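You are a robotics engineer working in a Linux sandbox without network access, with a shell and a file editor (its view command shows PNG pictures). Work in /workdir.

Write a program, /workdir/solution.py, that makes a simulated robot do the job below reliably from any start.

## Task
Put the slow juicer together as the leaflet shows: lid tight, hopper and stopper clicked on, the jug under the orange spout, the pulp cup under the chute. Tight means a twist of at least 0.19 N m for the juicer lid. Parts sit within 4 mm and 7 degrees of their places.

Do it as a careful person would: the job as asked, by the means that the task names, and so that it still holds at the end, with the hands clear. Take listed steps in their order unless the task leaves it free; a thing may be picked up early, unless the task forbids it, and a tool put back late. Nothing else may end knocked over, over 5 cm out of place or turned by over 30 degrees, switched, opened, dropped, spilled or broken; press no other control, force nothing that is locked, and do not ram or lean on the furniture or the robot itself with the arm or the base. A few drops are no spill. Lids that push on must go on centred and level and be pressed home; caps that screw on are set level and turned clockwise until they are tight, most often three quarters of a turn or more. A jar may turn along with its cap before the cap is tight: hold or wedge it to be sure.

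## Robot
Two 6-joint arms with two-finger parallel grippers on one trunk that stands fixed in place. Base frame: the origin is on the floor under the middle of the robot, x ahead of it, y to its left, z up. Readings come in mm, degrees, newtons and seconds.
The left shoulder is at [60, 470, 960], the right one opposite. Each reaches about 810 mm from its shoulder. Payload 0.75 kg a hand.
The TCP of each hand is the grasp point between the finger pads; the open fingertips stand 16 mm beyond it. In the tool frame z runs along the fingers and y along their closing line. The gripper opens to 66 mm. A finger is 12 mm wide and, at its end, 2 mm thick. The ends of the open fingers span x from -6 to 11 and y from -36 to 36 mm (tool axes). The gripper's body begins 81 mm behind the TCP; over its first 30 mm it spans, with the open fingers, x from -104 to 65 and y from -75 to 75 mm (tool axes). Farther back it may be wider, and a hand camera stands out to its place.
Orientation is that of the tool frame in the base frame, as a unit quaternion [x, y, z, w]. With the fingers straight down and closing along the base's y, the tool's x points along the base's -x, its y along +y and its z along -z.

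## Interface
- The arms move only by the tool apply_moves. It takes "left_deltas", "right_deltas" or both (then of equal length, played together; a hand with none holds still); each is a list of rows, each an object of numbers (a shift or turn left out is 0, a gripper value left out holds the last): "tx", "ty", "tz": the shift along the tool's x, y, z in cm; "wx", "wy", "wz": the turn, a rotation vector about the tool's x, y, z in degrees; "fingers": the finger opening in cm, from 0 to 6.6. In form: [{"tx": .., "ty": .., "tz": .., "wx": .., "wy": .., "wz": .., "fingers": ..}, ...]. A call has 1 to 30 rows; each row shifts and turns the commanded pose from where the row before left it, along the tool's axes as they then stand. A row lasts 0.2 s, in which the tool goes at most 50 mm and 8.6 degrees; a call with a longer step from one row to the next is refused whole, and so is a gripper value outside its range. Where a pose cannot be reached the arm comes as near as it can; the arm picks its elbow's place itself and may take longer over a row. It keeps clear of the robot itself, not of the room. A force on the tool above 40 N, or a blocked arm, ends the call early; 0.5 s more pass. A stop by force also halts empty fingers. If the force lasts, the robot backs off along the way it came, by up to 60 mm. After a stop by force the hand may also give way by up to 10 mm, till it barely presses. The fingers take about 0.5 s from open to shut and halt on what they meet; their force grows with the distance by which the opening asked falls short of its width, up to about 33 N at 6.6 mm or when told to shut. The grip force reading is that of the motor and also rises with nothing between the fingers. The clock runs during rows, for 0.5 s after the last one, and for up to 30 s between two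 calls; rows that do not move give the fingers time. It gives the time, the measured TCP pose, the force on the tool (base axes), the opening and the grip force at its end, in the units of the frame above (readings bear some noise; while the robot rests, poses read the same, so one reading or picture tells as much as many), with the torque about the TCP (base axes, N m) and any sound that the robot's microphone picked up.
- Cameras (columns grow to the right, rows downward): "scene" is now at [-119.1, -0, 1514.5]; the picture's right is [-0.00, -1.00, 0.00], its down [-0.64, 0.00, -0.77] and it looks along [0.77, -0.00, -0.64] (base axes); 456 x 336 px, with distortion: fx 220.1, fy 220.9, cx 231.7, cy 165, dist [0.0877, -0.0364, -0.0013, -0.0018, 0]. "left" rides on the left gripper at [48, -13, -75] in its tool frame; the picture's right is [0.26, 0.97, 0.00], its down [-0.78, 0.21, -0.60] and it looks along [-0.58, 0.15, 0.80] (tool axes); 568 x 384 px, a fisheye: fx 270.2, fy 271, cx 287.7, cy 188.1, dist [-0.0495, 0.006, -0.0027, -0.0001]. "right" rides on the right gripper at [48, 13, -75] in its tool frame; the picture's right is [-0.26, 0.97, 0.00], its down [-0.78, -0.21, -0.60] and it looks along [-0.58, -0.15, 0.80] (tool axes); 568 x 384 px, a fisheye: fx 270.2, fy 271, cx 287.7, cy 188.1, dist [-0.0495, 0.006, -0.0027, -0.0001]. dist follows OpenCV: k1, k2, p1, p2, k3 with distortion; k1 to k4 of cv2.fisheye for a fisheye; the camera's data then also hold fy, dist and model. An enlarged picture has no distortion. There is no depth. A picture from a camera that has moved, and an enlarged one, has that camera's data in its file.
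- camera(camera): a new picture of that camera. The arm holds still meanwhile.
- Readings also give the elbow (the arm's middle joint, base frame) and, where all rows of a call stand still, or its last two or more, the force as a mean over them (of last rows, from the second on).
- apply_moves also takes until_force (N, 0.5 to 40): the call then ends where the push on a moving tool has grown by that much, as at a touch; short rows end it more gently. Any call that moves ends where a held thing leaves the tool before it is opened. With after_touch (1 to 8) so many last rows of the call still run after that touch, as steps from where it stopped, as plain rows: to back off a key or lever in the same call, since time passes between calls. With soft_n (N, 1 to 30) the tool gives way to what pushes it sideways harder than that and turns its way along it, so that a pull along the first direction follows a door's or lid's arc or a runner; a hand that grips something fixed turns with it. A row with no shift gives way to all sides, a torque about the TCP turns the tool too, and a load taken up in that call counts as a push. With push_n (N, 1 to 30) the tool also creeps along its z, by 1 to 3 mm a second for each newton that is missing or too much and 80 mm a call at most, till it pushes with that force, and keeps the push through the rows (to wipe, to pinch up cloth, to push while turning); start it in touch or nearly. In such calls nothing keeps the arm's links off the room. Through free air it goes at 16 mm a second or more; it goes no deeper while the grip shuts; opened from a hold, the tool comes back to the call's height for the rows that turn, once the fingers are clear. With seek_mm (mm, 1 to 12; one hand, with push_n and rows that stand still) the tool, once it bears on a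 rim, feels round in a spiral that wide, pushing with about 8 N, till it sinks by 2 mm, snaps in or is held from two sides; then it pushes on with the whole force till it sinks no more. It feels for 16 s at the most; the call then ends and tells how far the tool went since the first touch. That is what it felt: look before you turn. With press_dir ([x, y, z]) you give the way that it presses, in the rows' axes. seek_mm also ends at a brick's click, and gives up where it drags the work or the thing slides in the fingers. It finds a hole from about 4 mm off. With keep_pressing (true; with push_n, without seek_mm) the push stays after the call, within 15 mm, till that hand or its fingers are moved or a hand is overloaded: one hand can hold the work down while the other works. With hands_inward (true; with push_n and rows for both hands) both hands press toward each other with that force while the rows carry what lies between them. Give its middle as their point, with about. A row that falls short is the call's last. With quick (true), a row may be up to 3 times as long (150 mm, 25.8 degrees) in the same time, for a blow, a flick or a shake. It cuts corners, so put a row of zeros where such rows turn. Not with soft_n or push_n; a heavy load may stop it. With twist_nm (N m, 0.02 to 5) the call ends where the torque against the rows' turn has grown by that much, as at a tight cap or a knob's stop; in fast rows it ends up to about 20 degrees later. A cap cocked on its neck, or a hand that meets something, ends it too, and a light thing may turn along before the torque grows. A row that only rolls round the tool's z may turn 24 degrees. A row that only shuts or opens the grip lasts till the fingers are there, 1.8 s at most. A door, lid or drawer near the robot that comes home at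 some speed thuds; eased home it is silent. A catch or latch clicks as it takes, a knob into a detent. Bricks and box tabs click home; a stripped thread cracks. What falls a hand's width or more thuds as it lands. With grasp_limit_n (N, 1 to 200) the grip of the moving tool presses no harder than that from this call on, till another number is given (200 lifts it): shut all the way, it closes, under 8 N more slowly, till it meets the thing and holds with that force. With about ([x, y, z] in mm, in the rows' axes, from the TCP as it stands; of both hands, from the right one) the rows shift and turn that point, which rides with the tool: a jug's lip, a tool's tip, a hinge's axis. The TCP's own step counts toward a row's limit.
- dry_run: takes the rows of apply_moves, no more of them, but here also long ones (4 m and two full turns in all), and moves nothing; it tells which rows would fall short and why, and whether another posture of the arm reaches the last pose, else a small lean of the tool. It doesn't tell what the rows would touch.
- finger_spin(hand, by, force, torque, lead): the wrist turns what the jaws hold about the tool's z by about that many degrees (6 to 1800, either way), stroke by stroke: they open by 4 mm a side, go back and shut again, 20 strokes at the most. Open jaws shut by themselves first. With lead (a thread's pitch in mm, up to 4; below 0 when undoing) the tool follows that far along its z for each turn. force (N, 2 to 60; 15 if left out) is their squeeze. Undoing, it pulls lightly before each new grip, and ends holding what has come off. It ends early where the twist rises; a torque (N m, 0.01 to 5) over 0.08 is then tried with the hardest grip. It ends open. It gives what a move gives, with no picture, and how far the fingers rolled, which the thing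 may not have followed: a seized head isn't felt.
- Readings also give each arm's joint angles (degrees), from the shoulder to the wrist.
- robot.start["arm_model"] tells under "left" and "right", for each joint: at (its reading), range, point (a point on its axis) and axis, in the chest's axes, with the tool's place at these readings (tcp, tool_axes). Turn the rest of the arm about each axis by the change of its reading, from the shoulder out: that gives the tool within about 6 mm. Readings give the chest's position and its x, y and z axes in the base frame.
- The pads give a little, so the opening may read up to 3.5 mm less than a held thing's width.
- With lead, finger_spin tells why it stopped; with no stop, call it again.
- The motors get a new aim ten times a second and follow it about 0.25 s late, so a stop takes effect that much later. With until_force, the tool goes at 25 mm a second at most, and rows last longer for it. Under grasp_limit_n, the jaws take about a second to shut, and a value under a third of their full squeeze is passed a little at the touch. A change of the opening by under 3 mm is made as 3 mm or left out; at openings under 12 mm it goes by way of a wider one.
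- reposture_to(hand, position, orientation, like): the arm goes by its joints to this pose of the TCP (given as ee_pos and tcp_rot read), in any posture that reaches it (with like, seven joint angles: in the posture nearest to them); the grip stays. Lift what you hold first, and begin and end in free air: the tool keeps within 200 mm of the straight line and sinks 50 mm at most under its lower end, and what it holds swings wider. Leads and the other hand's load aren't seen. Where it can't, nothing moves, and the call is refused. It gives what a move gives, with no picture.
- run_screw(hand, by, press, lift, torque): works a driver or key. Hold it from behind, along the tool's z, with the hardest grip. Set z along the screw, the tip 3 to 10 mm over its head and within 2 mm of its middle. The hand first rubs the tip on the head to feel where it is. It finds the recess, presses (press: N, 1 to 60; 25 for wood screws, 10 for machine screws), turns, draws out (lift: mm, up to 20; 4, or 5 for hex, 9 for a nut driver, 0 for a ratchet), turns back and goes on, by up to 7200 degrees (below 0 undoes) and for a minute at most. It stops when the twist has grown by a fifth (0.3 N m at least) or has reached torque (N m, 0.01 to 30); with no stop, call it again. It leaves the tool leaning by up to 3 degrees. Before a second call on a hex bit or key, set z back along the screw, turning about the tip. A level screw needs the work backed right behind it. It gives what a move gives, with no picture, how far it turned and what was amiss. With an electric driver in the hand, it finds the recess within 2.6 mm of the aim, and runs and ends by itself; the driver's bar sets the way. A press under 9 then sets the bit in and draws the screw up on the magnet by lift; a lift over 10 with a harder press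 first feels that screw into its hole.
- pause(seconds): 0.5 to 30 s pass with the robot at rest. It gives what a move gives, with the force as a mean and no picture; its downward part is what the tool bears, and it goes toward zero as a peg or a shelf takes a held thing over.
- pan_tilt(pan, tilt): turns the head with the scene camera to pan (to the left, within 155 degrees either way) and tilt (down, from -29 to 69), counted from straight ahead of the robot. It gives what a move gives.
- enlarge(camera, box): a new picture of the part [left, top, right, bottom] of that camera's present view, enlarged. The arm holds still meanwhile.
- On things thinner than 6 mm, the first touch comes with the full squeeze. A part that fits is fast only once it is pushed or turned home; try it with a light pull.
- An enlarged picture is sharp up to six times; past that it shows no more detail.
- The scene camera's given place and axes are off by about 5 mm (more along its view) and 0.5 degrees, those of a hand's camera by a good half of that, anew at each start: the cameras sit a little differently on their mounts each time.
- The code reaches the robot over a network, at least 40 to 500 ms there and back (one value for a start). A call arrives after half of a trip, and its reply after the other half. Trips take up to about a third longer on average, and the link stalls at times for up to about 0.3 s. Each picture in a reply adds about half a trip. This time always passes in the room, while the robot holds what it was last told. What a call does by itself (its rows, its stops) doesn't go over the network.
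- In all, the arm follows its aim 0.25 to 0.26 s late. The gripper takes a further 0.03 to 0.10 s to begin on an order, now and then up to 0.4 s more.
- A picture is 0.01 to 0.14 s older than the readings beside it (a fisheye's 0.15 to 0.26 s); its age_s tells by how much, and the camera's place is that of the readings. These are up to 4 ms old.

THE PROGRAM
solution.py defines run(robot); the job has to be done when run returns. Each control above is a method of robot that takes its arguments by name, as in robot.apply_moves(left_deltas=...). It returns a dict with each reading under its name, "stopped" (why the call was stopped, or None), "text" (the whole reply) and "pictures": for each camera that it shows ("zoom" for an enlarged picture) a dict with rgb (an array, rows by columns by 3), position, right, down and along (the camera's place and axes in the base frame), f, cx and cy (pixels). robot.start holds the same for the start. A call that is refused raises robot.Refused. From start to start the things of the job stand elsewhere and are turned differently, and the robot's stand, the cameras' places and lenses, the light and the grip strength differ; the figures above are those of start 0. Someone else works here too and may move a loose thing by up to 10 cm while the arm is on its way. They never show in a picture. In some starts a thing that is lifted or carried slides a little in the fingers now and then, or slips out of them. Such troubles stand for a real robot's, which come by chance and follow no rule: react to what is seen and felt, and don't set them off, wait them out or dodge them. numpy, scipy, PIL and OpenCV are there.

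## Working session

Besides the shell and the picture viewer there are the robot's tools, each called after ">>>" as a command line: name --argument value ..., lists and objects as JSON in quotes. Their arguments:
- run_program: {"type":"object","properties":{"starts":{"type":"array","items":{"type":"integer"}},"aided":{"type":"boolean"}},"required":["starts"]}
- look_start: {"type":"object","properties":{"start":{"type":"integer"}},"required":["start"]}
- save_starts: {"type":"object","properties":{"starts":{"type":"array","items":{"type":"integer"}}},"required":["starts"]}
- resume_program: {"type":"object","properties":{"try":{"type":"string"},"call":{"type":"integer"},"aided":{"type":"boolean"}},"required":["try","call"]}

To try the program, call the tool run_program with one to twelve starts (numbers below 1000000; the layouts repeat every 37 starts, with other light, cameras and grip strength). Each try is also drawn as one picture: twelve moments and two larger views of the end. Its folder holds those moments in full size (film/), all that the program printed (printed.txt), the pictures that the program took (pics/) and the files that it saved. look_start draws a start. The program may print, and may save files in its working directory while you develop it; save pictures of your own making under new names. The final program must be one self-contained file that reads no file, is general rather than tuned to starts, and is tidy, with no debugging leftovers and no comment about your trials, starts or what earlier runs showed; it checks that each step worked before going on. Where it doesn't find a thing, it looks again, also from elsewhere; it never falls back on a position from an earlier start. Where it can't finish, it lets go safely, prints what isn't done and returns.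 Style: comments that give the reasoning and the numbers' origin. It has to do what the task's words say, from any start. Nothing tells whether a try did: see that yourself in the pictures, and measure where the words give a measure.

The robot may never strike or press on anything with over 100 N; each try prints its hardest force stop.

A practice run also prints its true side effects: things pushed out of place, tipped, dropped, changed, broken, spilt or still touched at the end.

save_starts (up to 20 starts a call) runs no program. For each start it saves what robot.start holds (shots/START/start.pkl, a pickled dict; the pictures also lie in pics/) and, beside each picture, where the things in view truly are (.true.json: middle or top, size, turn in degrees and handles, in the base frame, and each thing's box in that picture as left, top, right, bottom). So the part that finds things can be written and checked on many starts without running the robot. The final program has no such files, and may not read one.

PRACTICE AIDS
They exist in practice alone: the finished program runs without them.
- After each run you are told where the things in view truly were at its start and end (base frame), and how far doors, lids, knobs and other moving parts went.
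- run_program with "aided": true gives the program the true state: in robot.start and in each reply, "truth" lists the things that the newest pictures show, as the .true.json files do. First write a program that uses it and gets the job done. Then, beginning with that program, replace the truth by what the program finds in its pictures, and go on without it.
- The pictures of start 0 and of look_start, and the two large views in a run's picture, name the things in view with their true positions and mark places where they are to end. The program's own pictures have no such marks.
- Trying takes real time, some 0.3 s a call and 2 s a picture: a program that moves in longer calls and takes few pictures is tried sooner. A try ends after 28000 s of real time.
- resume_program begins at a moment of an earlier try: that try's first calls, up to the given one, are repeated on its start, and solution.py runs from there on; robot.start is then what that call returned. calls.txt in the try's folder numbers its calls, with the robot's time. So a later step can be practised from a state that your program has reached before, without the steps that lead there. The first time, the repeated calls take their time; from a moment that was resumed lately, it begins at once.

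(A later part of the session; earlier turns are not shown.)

```bash
cd /workdir && ls && wc -l src/*.py && cat src/a_geo.py
```

```text
__pycache__
ba.py
ba2.py
dbg.py
dev.py
fitarm.py
fitfinger.py
lst.py
models0.py
mont.py
override.py
ovl.py
pics
runs
shots
show.py
solution.py
src
start0
tmp
  409 src/a_geo.py
   95 src/b_parts.py
  251 src/c_arm.py
  158 src/d_eyes.py
  154 src/e_plan.py
 1067 total
import functools
import itertools
from dataclasses import dataclass

import cv2
import numpy as np
from scipy.spatial import ConvexHull
from scipy.spatial.transform import Rotation

# ----------------------------------------------------------------------------
# Poses: 4 x 4 matrices, mm and degrees
# ----------------------------------------------------------------------------

UP = np.array([0.0, 0.0, 1.0])


def pose(R=np.eye(3), p=(0, 0, 0)):
    M = np.eye(4)
    M[:3, :3], M[:3, 3] = R, p
    return M


def inv(M):
    return pose(M[:3, :3].T, -M[:3, :3].T @ M[:3, 3])


def hinge(axis, angle):
    """Turns about x, y or z (0, 1, 2), for one angle or an array of them."""
    a = np.radians(angle)
    M = np.zeros(np.shape(a) + (4, 4)) + np.eye(4)
    i, j = (axis + 1) % 3, (axis + 2) % 3
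    M[..., i, i], M[..., i, j], M[..., j, i], M[..., j, j] = np.cos(a), -np.sin(a), np.sin(a), np.cos(a)
    return M


def rot(v):
    """Rotation matrix of a rotation vector."""
    return cv2.Rodrigues(np.radians(v))[0]


def rotvec(R):
    return Rotation.from_matrix(R).as_rotvec(degrees=True)


def spin(angle):
    return hinge(2, angle)


def apply(M, P):
    """Points P carried by the pose M; a stack of poses gives a stack of point sets."""
    shift = M[:3, 3] if M.ndim == 2 else M[..., None, :3, 3]
    return np.asarray(P, float) @ np.swapaxes(M[..., :3, :3], -1, -2) + shift


def shifted(M, d):
    return pose(p=d) @ M


def nudged(M, twist):
    """M shifted by twist[:3] and turned about its own origin by twist[3:] (base axes)."""
    return pose(rot(twist[3:]) @ M[:3, :3], M[:3, 3] + twist[:3])


def carry(p):
    """Turns a twist about the point p into the same motion as a twist about the origin."""
    return np.block([[np.eye(3), np.radians(np.cross(np.eye(3), p))], [np.zeros((3, 3)), np.eye(3)]])


def gap(A, B):
    """The twist that takes A to B."""
    return np.r_[B[:3, 3] - A[:3, 3], rotvec(B[:3, :3] @ A[:3, :3].T)]


def norm(v):
    return np.sqrt(np.sum(np.square(v), axis=-1))


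def unit(v):
    return v / np.maximum(norm(v), 1e-9)[..., None]


def lean(M):
    """Angle between a part's axis and the vertical."""
    return np.degrees(np.arccos(np.clip(M[2, 2], -1, 1)))


def yaw(M):
    return np.degrees(np.arctan2(M[1, 0] - M[0, 1], M[0, 0] + M[1, 1]))


def wrap(angle, period=360):
    return (angle + period / 2) % period - period / 2


# ----------------------------------------------------------------------------
# Solids. Each tells the distance of points from it (for clearance and for what
# hides what) and the edges that an eye sees of it: points, the direction
# across the edge, and whether the edge is an outline or a crease.
# ----------------------------------------------------------------------------

def spaced(a, b, step):
    n = max(1, int(round(np.linalg.norm(b - a) / step)))
    return a + (b - a) * ((np.arange(n) + 0.5) / n)[:, None]


class Lathe:
    """A turned solid. The (r, z) profile runs counter-clockwise; a third value marks a crease that shows."""

    CELL, PAD = 0.5, 12

    def __init__(self, profile, at=(0, 0, 0), clear=False):
        self.rz = np.array([p[:2] for p in profile], float)
        self.creased = np.array([len(p) > 2 for p in profile])
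        self.at, self.clear = np.array(at, float), clear
        d = np.roll(self.rz, -1, 0) - self.rz
        self.normal = unit(d[:, ::-1] * [1, -1])
        before = np.roll(d, 1, 0)
        self.convex = before[:, 0] * d[:, 1] - before[:, 1] * d[:, 0] > 0
        self.low, self.high = np.array([0, self.rz[:, 1].min() - self.PAD]), self.rz.max(0) + self.PAD
        grid = np.stack(np.meshgrid(*[np.arange(a, b + 1, self.CELL) for a, b in zip(self.low, self.high)],
                                    indexing="ij"), -1)
        far, inside = np.full(grid.shape[:2], 1e9), np.zeros(grid.shape[:2], bool)
        for a, e in zip(self.rz, d):
            q = grid - a
            if a[0] > 0 or e[0] != 0:
                far = np.minimum(far, norm(q - np.clip(q @ e / (e @ e), 0, 1)[..., None] * e))
            if e[1] != 0:
                t = (q[..., 1] + 1e-6) / e[1]
                inside ^= (t >= 0) & (t < 1) & (q[..., 0] < t * e[0])
        self.table = np.where(inside, -far, far)
        r = self.rz[:, 0].max()
        self.box = self.at + np.array([[-r, -r, self.rz[:, 1].min()], [r, r, self.rz[:, 1].max()]])

    def dist(self, P):
        P = P - self.at
        r, z = np.hypot(P[..., 0], P[..., 1]), P[..., 2]
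        rc, zc = np.minimum(r, self.high[0]), np.clip(z, self.low[1], self.high[1])
        i, j = (rc / self.CELL + 0.5).astype(int), ((zc - self.low[1]) / self.CELL + 0.5).astype(int)
        return self.table[i, j] + np.hypot(r - rc, z - zc)

    def skin(self, step):
        rings = [ring(r, z, step)[0] for a, b in zip(self.rz, np.roll(self.rz, -1, 0))
                 for r, z in np.vstack([a, spaced(a, b, step)[1:]]) if r > 0]
        return np.vstack(rings) + self.at

    def edges(self, eye, step):
        eye, out = eye - self.at, []
        for i, (r, z) in enumerate(self.rz):
            na, nb = self.normal[i - 1], self.normal[i]
            if r > 0 and (self.convex[i] or self.creased[i]):
                X, radial = ring(r, z, step)
                view = eye - X
                flat = np.sum(view * radial, 1)
                fa, fb = na[0] * flat + na[1] * view[:, 2] > 0, nb[0] * flat + nb[1] * view[:, 2] > 0
                outline = (fa != fb) & self.convex[i]
                keep = outline | (self.creased[i] & (fa & fb | self.clear))
                N = unit(np.cross(np.cross(UP, radial), view))
                N *= np.sign(np.sum(N * ((na + nb)[0] * radial + (na + nb)[1] * UP), 1))[:, None]
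                out.append((X[keep], N[keep], outline[keep]))
            if nb[0] > 0.05:
                cos = (nb[0] * r - nb[1] * (eye[2] - z)) / (nb[0] * np.hypot(*eye[:2]) + 1e-9)
                if abs(cos) < 1:
                    rz = spaced(self.rz[i], self.rz[(i + 1) % len(self.rz)], step)
                    for a in np.arctan2(eye[1], eye[0]) + np.arccos(cos) * np.array([-1, 1]):
                        axes = np.array([[np.cos(a), np.sin(a), 0], UP])
                        out.append((rz @ axes, np.tile(nb @ axes, (len(rz), 1)), np.ones(len(rz), bool)))
        X, N, outline = map(np.concatenate, zip(*out))
        return X + self.at, N, outline


def ring(r, z, step):
    a = np.linspace(0, 2 * np.pi, max(8, int(2 * np.pi * r / step)), endpoint=False)
    radial = np.c_[np.cos(a), np.sin(a), 0 * a]
    return radial * r + z * UP, radial


class Hull:
    """A convex solid round some corners, grown by a rounding radius."""

    clear = False

    def __init__(self, corners, radius=0.0, creases=False):
        self.corners, self.radius, self.creases = np.array(corners, float), radius, creases
        hull = ConvexHull(self.corners)
        self.planes = np.unique(hull.equations.round(6), axis=0)
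        self.lines = [(self.corners[np.intersect1d(hull.simplices[f], hull.simplices[g])],
                       hull.equations[f, :3], hull.equations[g, :3])
                      for f in range(len(hull.simplices)) for g in hull.neighbors[f]
                      if f < g and hull.equations[f, :3] @ hull.equations[g, :3] < 0.9999]
        self.box = np.array([self.corners.min(0) - radius, self.corners.max(0) + radius])

    def dist(self, P):
        return (P @ self.planes[:, :3].T + self.planes[:, 3]).max(-1) - self.radius

    def skin(self, step):
        points = [np.vstack([ends, spaced(*ends, step)]) + self.radius * unit(na + nb) for ends, na, nb in self.lines]
        grid = np.array(list(itertools.product(*[spaced(a[None], b[None], step)[:, 0] for a, b in self.box.T])))
        depth = grid @ self.planes[:, :3].T + self.planes[:, 3] - self.radius
        onto_faces = grid - depth.max(1)[:, None] * self.planes[depth.argmax(1), :3]
        return np.vstack(points + [onto_faces[(np.abs(depth.max(1)) < step * 0.6) & (self.dist(onto_faces) < 0.1)]])

    def edges(self, eye, step):
        out = []
        for (a, b), na, nb in self.lines:
            facing = int(na @ (eye - a) > 0) + int(nb @ (eye - a) > 0)
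            if facing == 1 or (facing == 2 and self.creases):
                X = spaced(a, b, step)
                N = unit(np.cross(b - a, eye - a))
                N = N * np.sign(N @ (na + nb))
                out.append((X + self.radius * (N if facing == 1 else unit(na + nb)), np.tile(N, (len(X), 1)),
                            np.full(len(X), facing == 1)))
        return tuple(map(np.concatenate, zip(*out))) if out else (np.zeros((0, 3)), np.zeros((0, 3)), np.zeros(0, bool))


def block(xs, ys, zs, radius=0.0, creases=False):
    return Hull(list(itertools.product(*[(a + radius, b - radius) for a, b in (xs, ys, zs)])), radius, creases)


class Wire:
    """A round rod along a path."""

    clear = False

    def __init__(self, path, radius):
        self.path, self.radius = np.array(path, float), radius
        self.box = np.array([self.path.min(0) - radius, self.path.max(0) + radius])

    def dist(self, P):
        d = 1e9
        for a, b in zip(self.path, self.path[1:]):
            q, e = P - a, b - a
            d = np.minimum(d, norm(q - np.clip(q @ e / (e @ e), 0, 1)[..., None] * e))
        return d - self.radius

    def skin(self, step):
        middle = np.vstack([spaced(a, b, step) for a, b in zip(self.path, self.path[1:])])
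        return np.vstack([middle + self.radius * d for d in np.vstack([np.eye(3), -np.eye(3)])])

    def edges(self, eye, step):
        out = []
        for a, b in zip(self.path, self.path[1:]):
            X = spaced(a, b, step)
            N = np.tile(unit(np.cross(b - a, eye - a)), (len(X), 1))
            out += [(X + s * self.radius * N, s * N, np.ones(len(X), bool)) for s in (-1, 1)]
        return tuple(map(np.concatenate, zip(*out)))


class Shape:
    """A rigid thing made of solids."""

    def __init__(self, *solids):
        self.solids, self.skins = solids, {}
        boxes = np.vstack([s.box for s in solids])
        self.box = np.array([boxes.min(0), boxes.max(0)])
        self.middle, self.reach = self.box.mean(0), norm(self.box[1] - self.box[0]) / 2

    def dist(self, P):
        return np.min([s.dist(P) for s in self.solids], 0)

    def skin(self, step):
        """Points on the surface, about one to each cube of this size."""
        if step not in self.skins:
            P = np.vstack([s.skin(step) for s in self.solids])
            P = P[np.argsort(-norm(P - self.middle))]
            self.skins[step] = P[np.unique(np.round(P / step), axis=0, return_index=True)[1]]
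        return self.skins[step]

    def edges(self, eye, step):
        found = [s.edges(eye, step) for s in self.solids]
        which = np.concatenate([np.full(len(f[0]), k) for k, f in enumerate(found)])
        return (*map(np.concatenate, zip(*found)), which)

    def hides(self, P, eye, grow=-0.4, which=None):
        """Which points lie behind this shape (grown by so many mm), seen from the eye.

        For the shape's own edges, `which` names the solid of each: a convex one cannot hide its own.
        """
        hidden = np.zeros(len(P), bool)
        ray = eye - P
        length = norm(ray)
        ray = ray / length[:, None] + 1e-12
        for index, solid in enumerate(self.solids):
            if solid.clear:
                continue
            t = (solid.box[:, None] + max(grow, 0) * np.array([-1, 1])[:, None, None] - P) / ray
            t0, t1 = np.maximum(t.min(0).max(1), 0), np.minimum(t.max(0).min(1), length)
            k = np.nonzero((t0 < t1) & ~hidden & ((which != index) | isinstance(solid, Lathe)))[0]
            if len(k) == 0:
                continue
            if isinstance(solid, Hull):
                rate = ray[k] @ solid.planes[:, :3].T
                cut = (solid.radius + grow - solid.planes[:, 3] - P[k] @ solid.planes[:, :3].T) / rate
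                hidden[k] = (np.maximum(np.where(rate < 0, cut, 0).max(1), t0[k])
                             < np.minimum(np.where(rate > 0, cut, 1e9).min(1), t1[k]))
                continue
            t = t0[k]
            while len(k):  # step along the rays by the free distance, 1.5 mm at least
                d = solid.dist(P[k] + t[:, None] * ray[k]) - grow
                hidden[k[d < 0]] = True
                t = t + np.maximum(d, 1.5)
                go_on = (d >= 0) & (t < t1[k])
                k, t = k[go_on], t[go_on]
        return hidden


# ----------------------------------------------------------------------------
# Pictures
# ----------------------------------------------------------------------------

class View:
    """A picture with its lens and its camera's pose."""

    def __init__(self, picture):
        self.lens = picture
        axes = np.array([picture["right"], picture["down"], picture["along"]]).T
        self.pose = pose(Rotation.from_matrix(axes).as_matrix(), picture["position"])
        rgb = cv2.GaussianBlur(np.asarray(picture["rgb"], np.float32), (0, 0), 0.8)
        self.size = np.array(rgb.shape[1::-1])
        # Logarithms make an edge equally strong in any light; the offset keeps the grain of dark pixels small.
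        r, g, b = np.log(rgb + 25).transpose(2, 0, 1)
        self.tones = np.dstack([(r + g + b) / 3, 1.5 * (b - r), 2.5 * (g - (r + b) / 2)])
        corner = norm(np.maximum([picture["cx"], picture["cy"]], self.size - [picture["cx"], picture["cy"]]))
        self.half_angle = 1.15 if picture.get("model") == "fisheye" else np.arctan(corner / picture["f"])
        self.camera, self.on_camera, self.maps = None, None, {}

    def follow(self):
        """Takes the pose that is now believed of the camera."""
        self.pose = self.camera.pose @ self.on_camera

    def project(self, P):
        x, y, z = np.moveaxis(apply(inv(self.pose), P), -1, 0)
        lens = self.lens
        if lens.get("model") == "fisheye":
            r = np.hypot(x, y)
            angle = np.arctan2(r, z)
            scale = angle * np.polyval([*lens["dist"][::-1], 1], angle ** 2) / np.maximum(r, 1e-9)
            x, y = x * scale, y * scale
        else:
            z = np.maximum(z, 1e-3)
            x, y = x / z, y / z
            if "dist" in lens:
                k1, k2, p1, p2, k3 = lens["dist"]
                r2 = np.minimum(x * x + y * y, 2.5)
                scale = np.polyval([k3, k2, k1, 1], r2)
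                x, y = (x * scale + 2 * p1 * x * y + p2 * (r2 + 2 * x * x),
                        y * scale + 2 * p2 * x * y + p1 * (r2 + 2 * y * y))
        return np.stack([lens["f"] * x + lens["cx"], lens.get("fy", lens["f"]) * y + lens["cy"]], -1)

    def shows(self, uv, margin=3):
        inside = np.all((uv > margin) & (uv < self.size - 1 - margin), -1)
        if self.lens.get("model") == "fisheye":  # the lens's round image ends about 280 px from its middle
            inside &= norm(uv - [self.lens["cx"], self.lens["cy"]]) < 272 - margin
        return inside

    def sample(self, uv, image=None):
        flat = uv.reshape(-1, uv.shape[-2], 2).astype(np.float32)
        out = cv2.remap(self.tones if image is None else image, flat, None, cv2.INTER_LINEAR,
                        borderMode=cv2.BORDER_REPLICATE)
        return out.reshape(*uv.shape[:-1], -1)

    def across(self, X, N):
        """Pixels of edge points, the unit direction across the edge, and pixels per mm along it."""
        uv = self.project(X)
        g = (self.project(X + 0.2 * N) - uv) / 0.2
        return uv, unit(g), norm(g)

    def strength(self, uv, d, reach):
        """How strong an edge lies at each half pixel within reach across the given ones."""
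        s = np.arange(-reach - 1, reach + 1.25, 0.5)
        line = uv[:, None] + s[:, None] * d[:, None]
        side = 1.5 * (d[:, ::-1] * [1, -1])[:, None]
        a, b, c = self.sample(line - side), self.sample(line), self.sample(line + side)
        mean = (a + b + c) / 3
        slope = (mean[:, 2:] - mean[:, :-2])
        # What changes along the edge is texture or an edge that crosses this one.
        return s[1:-1], np.maximum(norm(slope) - 0.6 * norm(c - a)[:, 1:-1] / 3, 0), slope

    def match(self, X, N, reach):
        """For each edge point of a model: how many mm along N the picture has that edge, and how surely."""
        uv, d, scale = self.across(X, N)
        s, power, _ = self.strength(uv, d, reach)
        peak = (power[:, 1:-1] >= power[:, :-2]) & (power[:, 1:-1] > power[:, 2:])
        merit = np.where(peak, power[:, 1:-1] / (power[:, 1:-1] + 0.08), 0) * np.exp(-(s[1:-1] / reach) ** 2)
        row, k = np.arange(len(X)), merit.argmax(1) + 1
        a, b, c = power[row, k - 1], power[row, k], power[row, k + 1]
        px = s[k] + 0.25 * (a - c) / np.minimum(a - 2 * b + c, -1e-6)
        sure = np.where(merit.max(1) > 0, b ** 2 / (b ** 2 + 0.035 ** 2), 0)
        return np.clip(px, -reach, reach) / scale, scale, sure

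    def edge_maps(self, slack):
        """Per direction (8 over half a turn): how near each pixel is to an edge, less the clutter around it."""
        gx, gy = (cv2.Sobel(self.tones, cv2.CV_32F, *o, scale=1 / 8) for o in ((1, 0), (0, 1)))
        xx, xy, yy = (gx * gx).sum(2), (gx * gy).sum(2), (gy * gy).sum(2)
        maps = []
        for a in np.arange(8) * np.pi / 8:
            c, s = np.float32(np.cos(a)), np.float32(np.sin(a))
            on = np.maximum(c * c * xx + 2 * c * s * xy + s * s * yy, 0)
            power = np.maximum(np.sqrt(on) - 2 * np.sqrt(np.maximum(xx + yy - on, 0)), 0) ** 2
            power = cv2.dilate(power / (power + 0.04 ** 2), np.ones((2 * (slack // 2) + 1,) * 2))
            maps.append(cv2.GaussianBlur(power, (0, 0), 0.6 * slack) - 0.7 * cv2.blur(power, (8 * slack + 9,) * 2))
        return np.array(maps)

    def agreement(self, uv, d, slack):
        """Mean of the edge maps at pixels uv (..., n, 2), whose edges face the directions d (n, 2)."""
        if slack not in self.maps:
            self.maps[slack] = self.edge_maps(slack)
        bins = np.round(np.arctan2(d[..., 1], d[..., 0]) * 8 / np.pi).astype(int) % 8
        u, v = (np.clip(uv[..., k] + 0.5, 0, self.size[k] - 1).astype(int) for k in (0, 1))
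        return self.maps[slack][bins, v, u].mean(-1)
```

```bash
cd /workdir && cat src/b_parts.py src/c_arm.py
```

```text
from src.a_geo import *
# ----------------------------------------------------------------------------
# The things. Each has its origin under the middle of its foot, z up its axis and
# x, y as the robot's when it is turned as the leaflet shows. The sizes were
# measured by fitting these outlines to close-up pictures (good to about 0.3 mm).
# ----------------------------------------------------------------------------

C = "crease"


def post(azimuth, half_width):
    return Hull(apply(spin(azimuth), block((51.2, 54.2), (-half_width, half_width), (7.5, 50)).corners))


SHAPES = {
    "board": Shape(block((-170, 170), (-400, 400), (0, 12), 1.5, creases=True)),
    "motor": Shape(Lathe([(0, 0), (64, 0), (67.8, 4), (68.1, 14, C), (62, 117, C), (61.8, 123), (61, 124.2), (0, 124.2)]),
                   block((-14.7, 14.7), (-14.7, 14.7), (122, 134.4), 2.5),
                   Lathe([(0, 130), (6, 130), (6, 157.3), (2.8, 162, C), (0, 162)])),
    "cup": Shape(Lathe([(0, 0), (31, 0), (32.9, 1.3), (35.9, 100, C), (33.9, 100, C), (30.8, 3), (0, 3)])),
    "jug": Shape(Lathe([(0, 0), (36.7, 0, C), (40.1, 92, C), (37.9, 92, C), (34.5, 3), (0, 3)], clear=True),
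                 Wire([(-41, 0, 76.4), (-57.3, 0, 76), (-62, 0, 73.5), (-65.3, 0, 67.2), (-64.7, 0, 34.3),
                       (-62.2, 0, 27.2), (-56.7, 0, 22.8), (-39, 0, 21)], 5)),
    "sieve": Shape(Lathe([(0, 0), (15, 0), (26.5, 8.8), (34, 20.5), (42.3, 20.5), (42.3, 29.7, C), (32.4, 29.9, C),
                          (32.4, 20.5, C), (25.5, 9.5), (14.5, 1.5), (0, 1.5)])),
    "bowl": Shape(Lathe([(16, 0), (59.6, 0, C), (60.1, 78, C), (56.4, 78, C), (56.6, 6), (16, 6)], clear=True),
                  Lathe([(59.8, 60), (61.1, 60), (61.1, 63.2), (59.8, 63.2)]),
                  block((-15.4, 15.4), (59.6, 103.5), (0.4, 23.2), 2.5),
                  block((-7.7, 7.7), (-95.8, -59.5), (0.2, 15.4), 2),
                  Lathe([(6.8, 0), (11.1, 0), (11.2, 21.5, C), (6.8, 21.8, C)], at=(0, -105, 0))),
    "stopper": Shape(Lathe([(0, 0), (4.5, 0), (6.3, 2), (6.3, 11.5), (12, 11.5), (12, 25.8), (10.6, 28, C), (0, 28)])),
    "cage": Shape(Lathe([(50.4, 50), (54.8, 50.3), (54.8, 61.8, C), (50.3, 62, C)]),
                  Lathe([(50.4, 0), (54.5, 0), (54.6, 7.5, C), (50.3, 7.9, C)]),
                  post(-45, 4), post(135, 4), post(45, 3.5), post(-135, 3.5)),
    "strainer": Shape(Lathe([(33.1, 0), (35.8, 0), (36.7, 7.3), (47, 57), (48, 63.3), (54.5, 63.3), (54.5, 68),
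                             (45.8, 68, C), (44.4, 55.5), (34.5, 7.3)])),
    "auger": Shape(Lathe([(0, 0), (29.5, 0), (31.4, 20), (26.3, 39.7), (19.3, 51.2), (8.3, 60), (8.4, 72.6),
                          (7, 75, C), (0, 75)])),
    "lid": Shape(Lathe([(61.5, 0), (64.1, 0), (64.3, 14.4), (62.5, 16.6, C), (24.3, 18.5, C), (24.2, 74, C),
                        (20.5, 74, C), (20.5, 13), (61.5, 13)])),
    "hopper": Shape(Lathe([(25, 0), (29.2, 0), (29.3, 13.1), (33.2, 15), (47.1, 37.8), (47.2, 50, C), (43.9, 50, C),
                           (44, 39), (30.5, 16.9, C), (21.3, 16.9, C), (21.3, 14), (25, 14)])),
    "pusher": Shape(Lathe([(0, 0), (17.5, 0), (19.6, 2), (19.4, 52), (26.7, 52), (26.9, 56.3, C), (12.6, 59.8, C),
                           (12, 92), (14.9, 94.8), (12.9, 101, C), (0, 101)])),
}


def finger_shape(side):
    """One finger in the tool frame, with y counted from the middle of its tip's inner face."""
    def slices(*rows):
        return Hull([(x, side * y, z) for z, xs, ys in rows for x in xs for y in ys])

    return Shape(slices((16, (-1.2, 8.4), (0.1, 1.6)), (-38, (-20, 19.2), (5.1, 25.2))),
                 slices((-34, (-19, 19), (4.7, 24)), (-47, (-24, 27), (5, 27)), (-58, (-24, 27), (5, 27)),
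                        (-60, (-17, 18), (3, 27)), (-82, (-17, 18), (3, 27))))


FINGERS = {side: finger_shape(side) for side in (1, -1)}
# The rail, the wrist, the housing on the tool's -x side and the hand camera on its +x side.
HAND = Shape(block((-26, 26), (-76, 76), (-113, -81)), block((-32, 32), (-32, 32), (-225, -100)),
             block((-104, -26), (-26, 26), (-142, -81)), block((26, 66), (-28, 28), (-102, -72)))

# The leaflet stands behind the board; this is the room kept free for it, in the board's frame.
LEAFLET = Shape(block((250, 420), (-260, 300), (0, 290)))


@dataclass
class Part:
    """How a part is held and where it belongs."""

    base: str        # the thing that it goes onto or beside
    seat: tuple      # where its foot belongs, in the frame of that thing
    lead: float      # how far it goes down from the first rim that it must pass
    radius: float    # it is pinched by its wall at this radius (0: it is taken round its middle) ...
    height: float    # ... and height,
    width: float     # where it is this thick
    taper: float = 0.0   # and leans outward by so many degrees
    period: float = 0.0  # after how many degrees it looks the same again (0: it is round)
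    drop: float = 0.0    # how far it may be let fall where the fingers cannot follow it


# In the leaflet's order. The places of the cup and the jug are scaled from its view from above.
PARTS = {
    "cup": Part("motor", (0, 110, 0), 10, 34.6, 88, 2, taper=1.8),
    "jug": Part("motor", (0, -114, 0), 10, 38.7, 80, 2.2, taper=2.1, period=360),
    "sieve": Part("jug", (0, 0, 71.5), 21, 37.4, 26, 10),
    "bowl": Part("motor", (0, 0, 124.2), 38, 58.3, 69, 3.7, period=360),
    "stopper": Part("bowl", (0, -105, 10.3), 12, 0, 21, 24),
    "cage": Part("bowl", (0, 0, 6), 72, 52.6, 58, 4.5, period=180, drop=30),
    "strainer": Part("bowl", (0, 0, 6), 72, 50.2, 66, 8.7, drop=24),
    "auger": Part("bowl", (0, 0, 10.2), 68, 0, 68, 16.7),
    "lid": Part("bowl", (0, 0, 65), 22, 0, 50, 48.5),
    "hopper": Part("lid", (0, 0, 60), 14, 45.6, 44, 3.3),
    "pusher": Part("hopper", (0, 0, -35), 85, 0, 92, 29.8),
}
from src.b_parts import *
# ----------------------------------------------------------------------------
# What is believed. The errors of the arms and the cameras and the places of the
# things share one covariance, so that every picture improves all of them.
# ----------------------------------------------------------------------------

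def six(mm, degrees):
    return np.repeat([mm, degrees], 3).astype(float)


class Belief:
    def __init__(self):
        self.x, self.cov = np.zeros(0), np.zeros((0, 0))

    def add(self, sd):
        slot = slice(len(self.x), len(self.x) + len(sd))
        self.x, self.cov = np.pad(self.x, (0, len(sd))), np.pad(self.cov, (0, len(sd)))
        self.loosen(slot, sd)
        return slot

    def loosen(self, slot, sd, keep=1.0):
        """Lets these values drift by sd; only the share `keep` of what was known of them stays."""
        self.x[slot] *= keep
        self.cov[slot] *= keep
        self.cov[:, slot] *= keep
        self.cov[slot, slot] += np.diag(np.square(sd))

    def tell(self, rows, miss, sd):
        """Takes in that rows @ x is `miss` more than believed, give or take sd."""
        gain = self.cov @ rows.T @ np.linalg.inv(rows @ self.cov @ rows.T + np.diag(np.square(sd)))
        self.x, self.cov = self.x + gain @ miss, self.cov - gain @ rows @ self.cov


class Body:
    """A thing, a finger or a camera. It stands in the room or rides on an arm (its parent)."""

    def __init__(self, belief, name, shape=None):
        self.belief, self.name, self.shape = belief, name, shape
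        self.slot = belief.add(np.zeros(6))
        self.parent = self.local = None
        self.support = 0.0  # the share of its edges that the last look at it confirmed

    def put(self, M, sd, parent=None):
        self.parent, self.local = parent, inv(parent.pose) @ M if parent else M
        self.belief.loosen(self.slot, sd, keep=0)

    @property
    def known(self):
        return self.local is not None

    @property
    def relative(self):
        return nudged(self.local, self.belief.x[self.slot])

    @property
    def pose(self):
        return self.parent.pose @ self.relative if self.parent else self.relative

    def motion(self):
        """How the believed values move this body: 6 rows, a twist about the origin."""
        rows = self.parent.motion() if self.parent else np.zeros((6, len(self.belief.x)))
        R = self.parent.pose[:3, :3] if self.parent else np.eye(3)
        rows[:, self.slot] = carry(self.pose[:3, 3]) @ np.kron(np.eye(2), R)
        return rows


# ----------------------------------------------------------------------------
# The arms. Angles used here: the arm's azimuth, the upper arm from the vertical,
# the elbow from straight, and the wrist's roll, pitch and roll.
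# ----------------------------------------------------------------------------

class Trouble(Exception):
    """A step did not go as planned."""


class Arm:
    # Inside the joints' ranges, and away from the straight elbow and wrist, where the arm is hard to steer.
    LOW, HIGH = np.array([-165, -70, 18, -135, 10, -168]), np.array([165, 76, 158, 135, 119, 168])
    # Friction holds each joint this far short of its aim (measured by moving to and fro in small steps).
    DRAG = np.array([0.13, 0.95, 0.45, 0.2, 0.28, 0.2])
    # Play in the gears, which the readings do not show (the scatter left when the hand camera checks them).
    PLAY = np.array([0.12, 0.15, 0.2, 0.3, 0.3, 0.3])

    def __init__(self, robot, side, belief):
        self.robot, self.side, self.belief = robot, side, belief
        model = robot.start["arm_model"][side]
        joints = np.array([*model["point"], model["tcp"]]) + robot.start["chest position"]
        self.shoulder = joints[1]
        self.links = norm(joints[[3, 5, 7]] - joints[[1, 3, 5]])
        # The true tool is off the read one by an offset in each joint, the play, and a shift and lean of the whole.
        self.offset, self.play = belief.add([1, 1.5, 1.5, 2.5, 3, 2.5]), belief.add(self.PLAY)
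        self.stand = belief.add([10, 6, 6, 0.4, 0.7, 0.2])
        self.fingers = {s: Body(belief, "finger", FINGERS[s]) for s in FINGERS}
        self.camera, self.held = Body(belief, side), None
        self.read(robot.start)
        self.aim, self.way, self.drag = self.q.copy(), np.zeros(6), self.DRAG.copy()
        self.lag_cov = np.array([np.diag([0.3, 0.3 * d]) ** 2 for d in self.DRAG])
        self.camera.parent = self
        self.camera.local = inv(self.tool(self.q)) @ View(robot.start["pictures"][side]).pose
        belief.loosen(self.camera.slot, six(3, 0.3))

    def read(self, reply):
        R = Rotation.from_quat(reply[self.side + "_tcp_rot"]).as_matrix()
        self.q = self.angles(pose(R, reply[self.side + "_ee_pos"]))[0]
        self.opening = reply[self.side + "_finger_gap"]
        self.force = np.array(reply[self.side + "_wrist_force"])
        for s, finger in self.fingers.items():
            finger.parent, finger.local = self, pose(p=(0, s * self.opening / 2, 0))

    def frames(self, q):
        """The frame after each joint, and the tool's."""
        q, M, out = np.asarray(q, float), pose(p=self.shoulder), []
        for k, (axis, length) in enumerate(zip((2, 1, 1, 2, 1, 2), (0, *self.links[:2], 0, 0, self.links[2]))):
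            out.append(M @ hinge(axis, q[..., k]))
            M = out[-1] @ pose(p=length * UP)
        return out + [M]

    def tool(self, q):
        return self.frames(q)[-1]

    def angles(self, H):
        """The angles that put the tool at H (or at a stack of poses), elbow up, and whether it gets there."""
        upper, fore, hand = self.links
        w = H[..., :3, 3] - hand * H[..., :3, 2] - self.shoulder
        cos = (norm(w) ** 2 - upper ** 2 - fore ** 2) / (2 * upper * fore)
        elbow = np.arccos(np.clip(cos, -1, 1))
        rise = np.arctan2(norm(w[..., :2]), w[..., 2]) - np.arctan2(fore * np.sin(elbow), upper + fore * np.cos(elbow))
        q = np.degrees([np.arctan2(w[..., 1], w[..., 0]), rise, elbow])
        W = hinge(1, -q[1] - q[2]) @ spin(-q[0]) @ H
        wrist = np.degrees([np.arctan2(W[..., 1, 2], W[..., 0, 2]), np.arccos(np.clip(W[..., 2, 2], -1, 1)),
                            np.arctan2(W[..., 2, 1], -W[..., 2, 0])])
        q = np.moveaxis(np.concatenate([q, wrist]), 0, -1)
        return q, np.all((q > self.LOW) & (q < self.HIGH), -1)

    def errors(self):
        x, base = self.belief.x, pose(p=self.shoulder)
        return x[self.offset] + x[self.play], nudged(base, x[self.stand]) @ inv(base)

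    def true(self, q):
        """Where the tool is believed to be when the arm reads q."""
        joints, stand = self.errors()
        return stand @ self.tool(q + joints)

    def reading_for(self, H):
        """What the arm has to read for the tool truly to be at H, and whether it gets there."""
        joints, stand = self.errors()
        q = self.angles(inv(stand) @ H)[0]
        return q - joints, np.all((q - joints > self.LOW) & (q - joints < self.HIGH), -1) & (q[..., 2] > 5)

    @property
    def pose(self):
        return self.true(self.q)

    def jacobian(self):
        """The twist about the origin that one degree of each joint gives."""
        joints, stand = self.errors()
        frames = stand @ np.array(self.frames(self.q + joints)[:6])
        axes = frames[np.arange(6), :3, [2, 1, 1, 2, 1, 2]]
        return np.c_[np.radians(np.cross(frames[:, :3, 3], axes)), axes].T

    def motion(self):
        rows = np.zeros((6, len(self.belief.x)))
        rows[:, self.offset] = rows[:, self.play] = self.jacobian()
        rows[:, self.stand] = carry(self.shoulder)
        return rows

    def lag(self, q, way):
        """Reading less aim for joints that last moved in the given ways. The shoulder sags with the reach."""
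        reach = norm(self.tool(q)[:2, 3] - self.shoulder[:2])
        return np.array([0, 0.0011 * reach, 0.05, 0, 0.15, 0]) - way * self.drag

    def learn_lag(self, moved):
        """After a free move, the joints that ran tell how large their friction is and where the aim really lies."""
        miss = self.q - self.aim - self.lag(self.q, self.way)
        for j in np.nonzero(moved * self.way > 0.25)[0]:
            row, cov = np.array([1, -self.way[j]]), self.lag_cov[j] + np.diag([0.04 + 0.003 * abs(moved[j]), 0.02]) ** 2
            gain = cov @ row / (row @ cov @ row + 0.15 ** 2)
            self.aim[j] += gain[0] * miss[j]
            self.drag[j] = np.clip(self.drag[j] + gain[1] * miss[j], 0.3 * self.DRAG[j], 2.5 * self.DRAG[j])
            self.lag_cov[j] = cov - np.outer(gain, row @ cov)

    def send(self, rows, **options):
        """One call of apply_moves. Tells why it ended early, if it did."""
        before = self.q
        self.reply = self.robot.apply_moves(**{self.side + "_deltas": rows}, **options)
        self.read(self.reply)
        keep = 0.95 * np.exp(-np.abs(self.q - before).max() / 40)
        self.belief.loosen(self.play, self.PLAY * np.sqrt(1 - keep ** 2), keep)
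        cut = self.reply["stopped"] or ("out of reach" if "out of reach" in self.reply["text"] else None)
        if cut or {"push_n", "soft_n"} & set(options):  # the robot has moved the aim itself
            self.aim, self.way = self.q - self.lag(self.q, 0), np.zeros(6)
            self.lag_cov[:, 0, 0] += self.DRAG ** 2
        return cut

    def run(self, path, pace=30, touching=False, **options):
        """Moves so that the arm reads the angles of the path in turn, at `pace` mm a row.

        Every joint is aimed past its goal by its lag. One that has no way to go is left as it sticks.
        """
        aims, last, since = [self.aim], self.q, self.q
        for goal in path:
            way = np.where(np.abs(goal - since) > 0.03, np.sign(goal - since), 0)
            self.way, since = np.where(way != 0, way, self.way), np.where(way != 0, goal, since)
            count = int(np.ceil(stride(self.tool(last), self.tool(goal)) / pace + 1e-6))
            for q in np.linspace(last, goal, count + 1)[1:]:
                aims.append(np.where(way != 0, q - self.lag(q, way), aims[-1]))
            last = goal
        poses = [self.tool(aims[0])]
        for a, b in zip(aims, aims[1:]):  # a row may go 50 mm
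            poses += list(self.tool(np.linspace(a, b, int(stride(self.tool(a), self.tool(b)) / 44) + 2)[1:]))
        rows = [row_between(A, B) for A, B in zip(poses, poses[1:])] + [{"tx": 0}]  # at rest before a picture
        before, self.aim = self.q, aims[-1].copy()
        for k in range(0, len(rows), 30):
            cut = self.send(rows[k:k + 30], **options)
            if cut:
                return cut
        if not touching and not options.keys() & {"push_n", "soft_n"}:
            self.learn_lag(np.where((self.q - before) * self.way > 0, self.q - before, 0))
        return None

    def line(self, *goals, step=12):
        """The readings along straight lines through these true poses."""
        A, path = self.pose, []
        for B in goals:
            count = int(stride(A, B) / step) + 1
            path += [nudged(A, gap(A, B) * k / count) for k in range(1, count + 1)]
            A = B
        q, fine = self.reading_for(np.array(path))
        if not fine[-1] or np.abs(np.diff(np.vstack([self.q, q]), axis=0)).max() > 40:
            raise Trouble(f"the {self.side} hand cannot reach")
        return q

    def grip(self, opening, rows=2, **options):
        return self.send([{"fingers": opening / 10}] + [{"tx": 0}] * rows, **options)

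    def limbs(self):
        """Upper arm and forearm, as far as they hide things or are in the way."""
        joints, stand = self.errors()
        frames = self.frames(self.q + joints)
        return Shape(Wire(apply(stand, [frames[k][:3, 3] for k in (1, 2, 4)]), 42))


def stride(A, B):
    """The size of a step in mm; a degree counts 5.5 mm, about as in the limits of a row."""
    twist = gap(A, B)
    return max(norm(twist[:3]), 5.5 * norm(twist[3:]))


def row_between(A, B):
    step = inv(A) @ B
    return dict(zip(("tx", "ty", "tz", "wx", "wy", "wz"), map(float, [*step[:3, 3] / 10, *rotvec(step[:3, :3])])))
```

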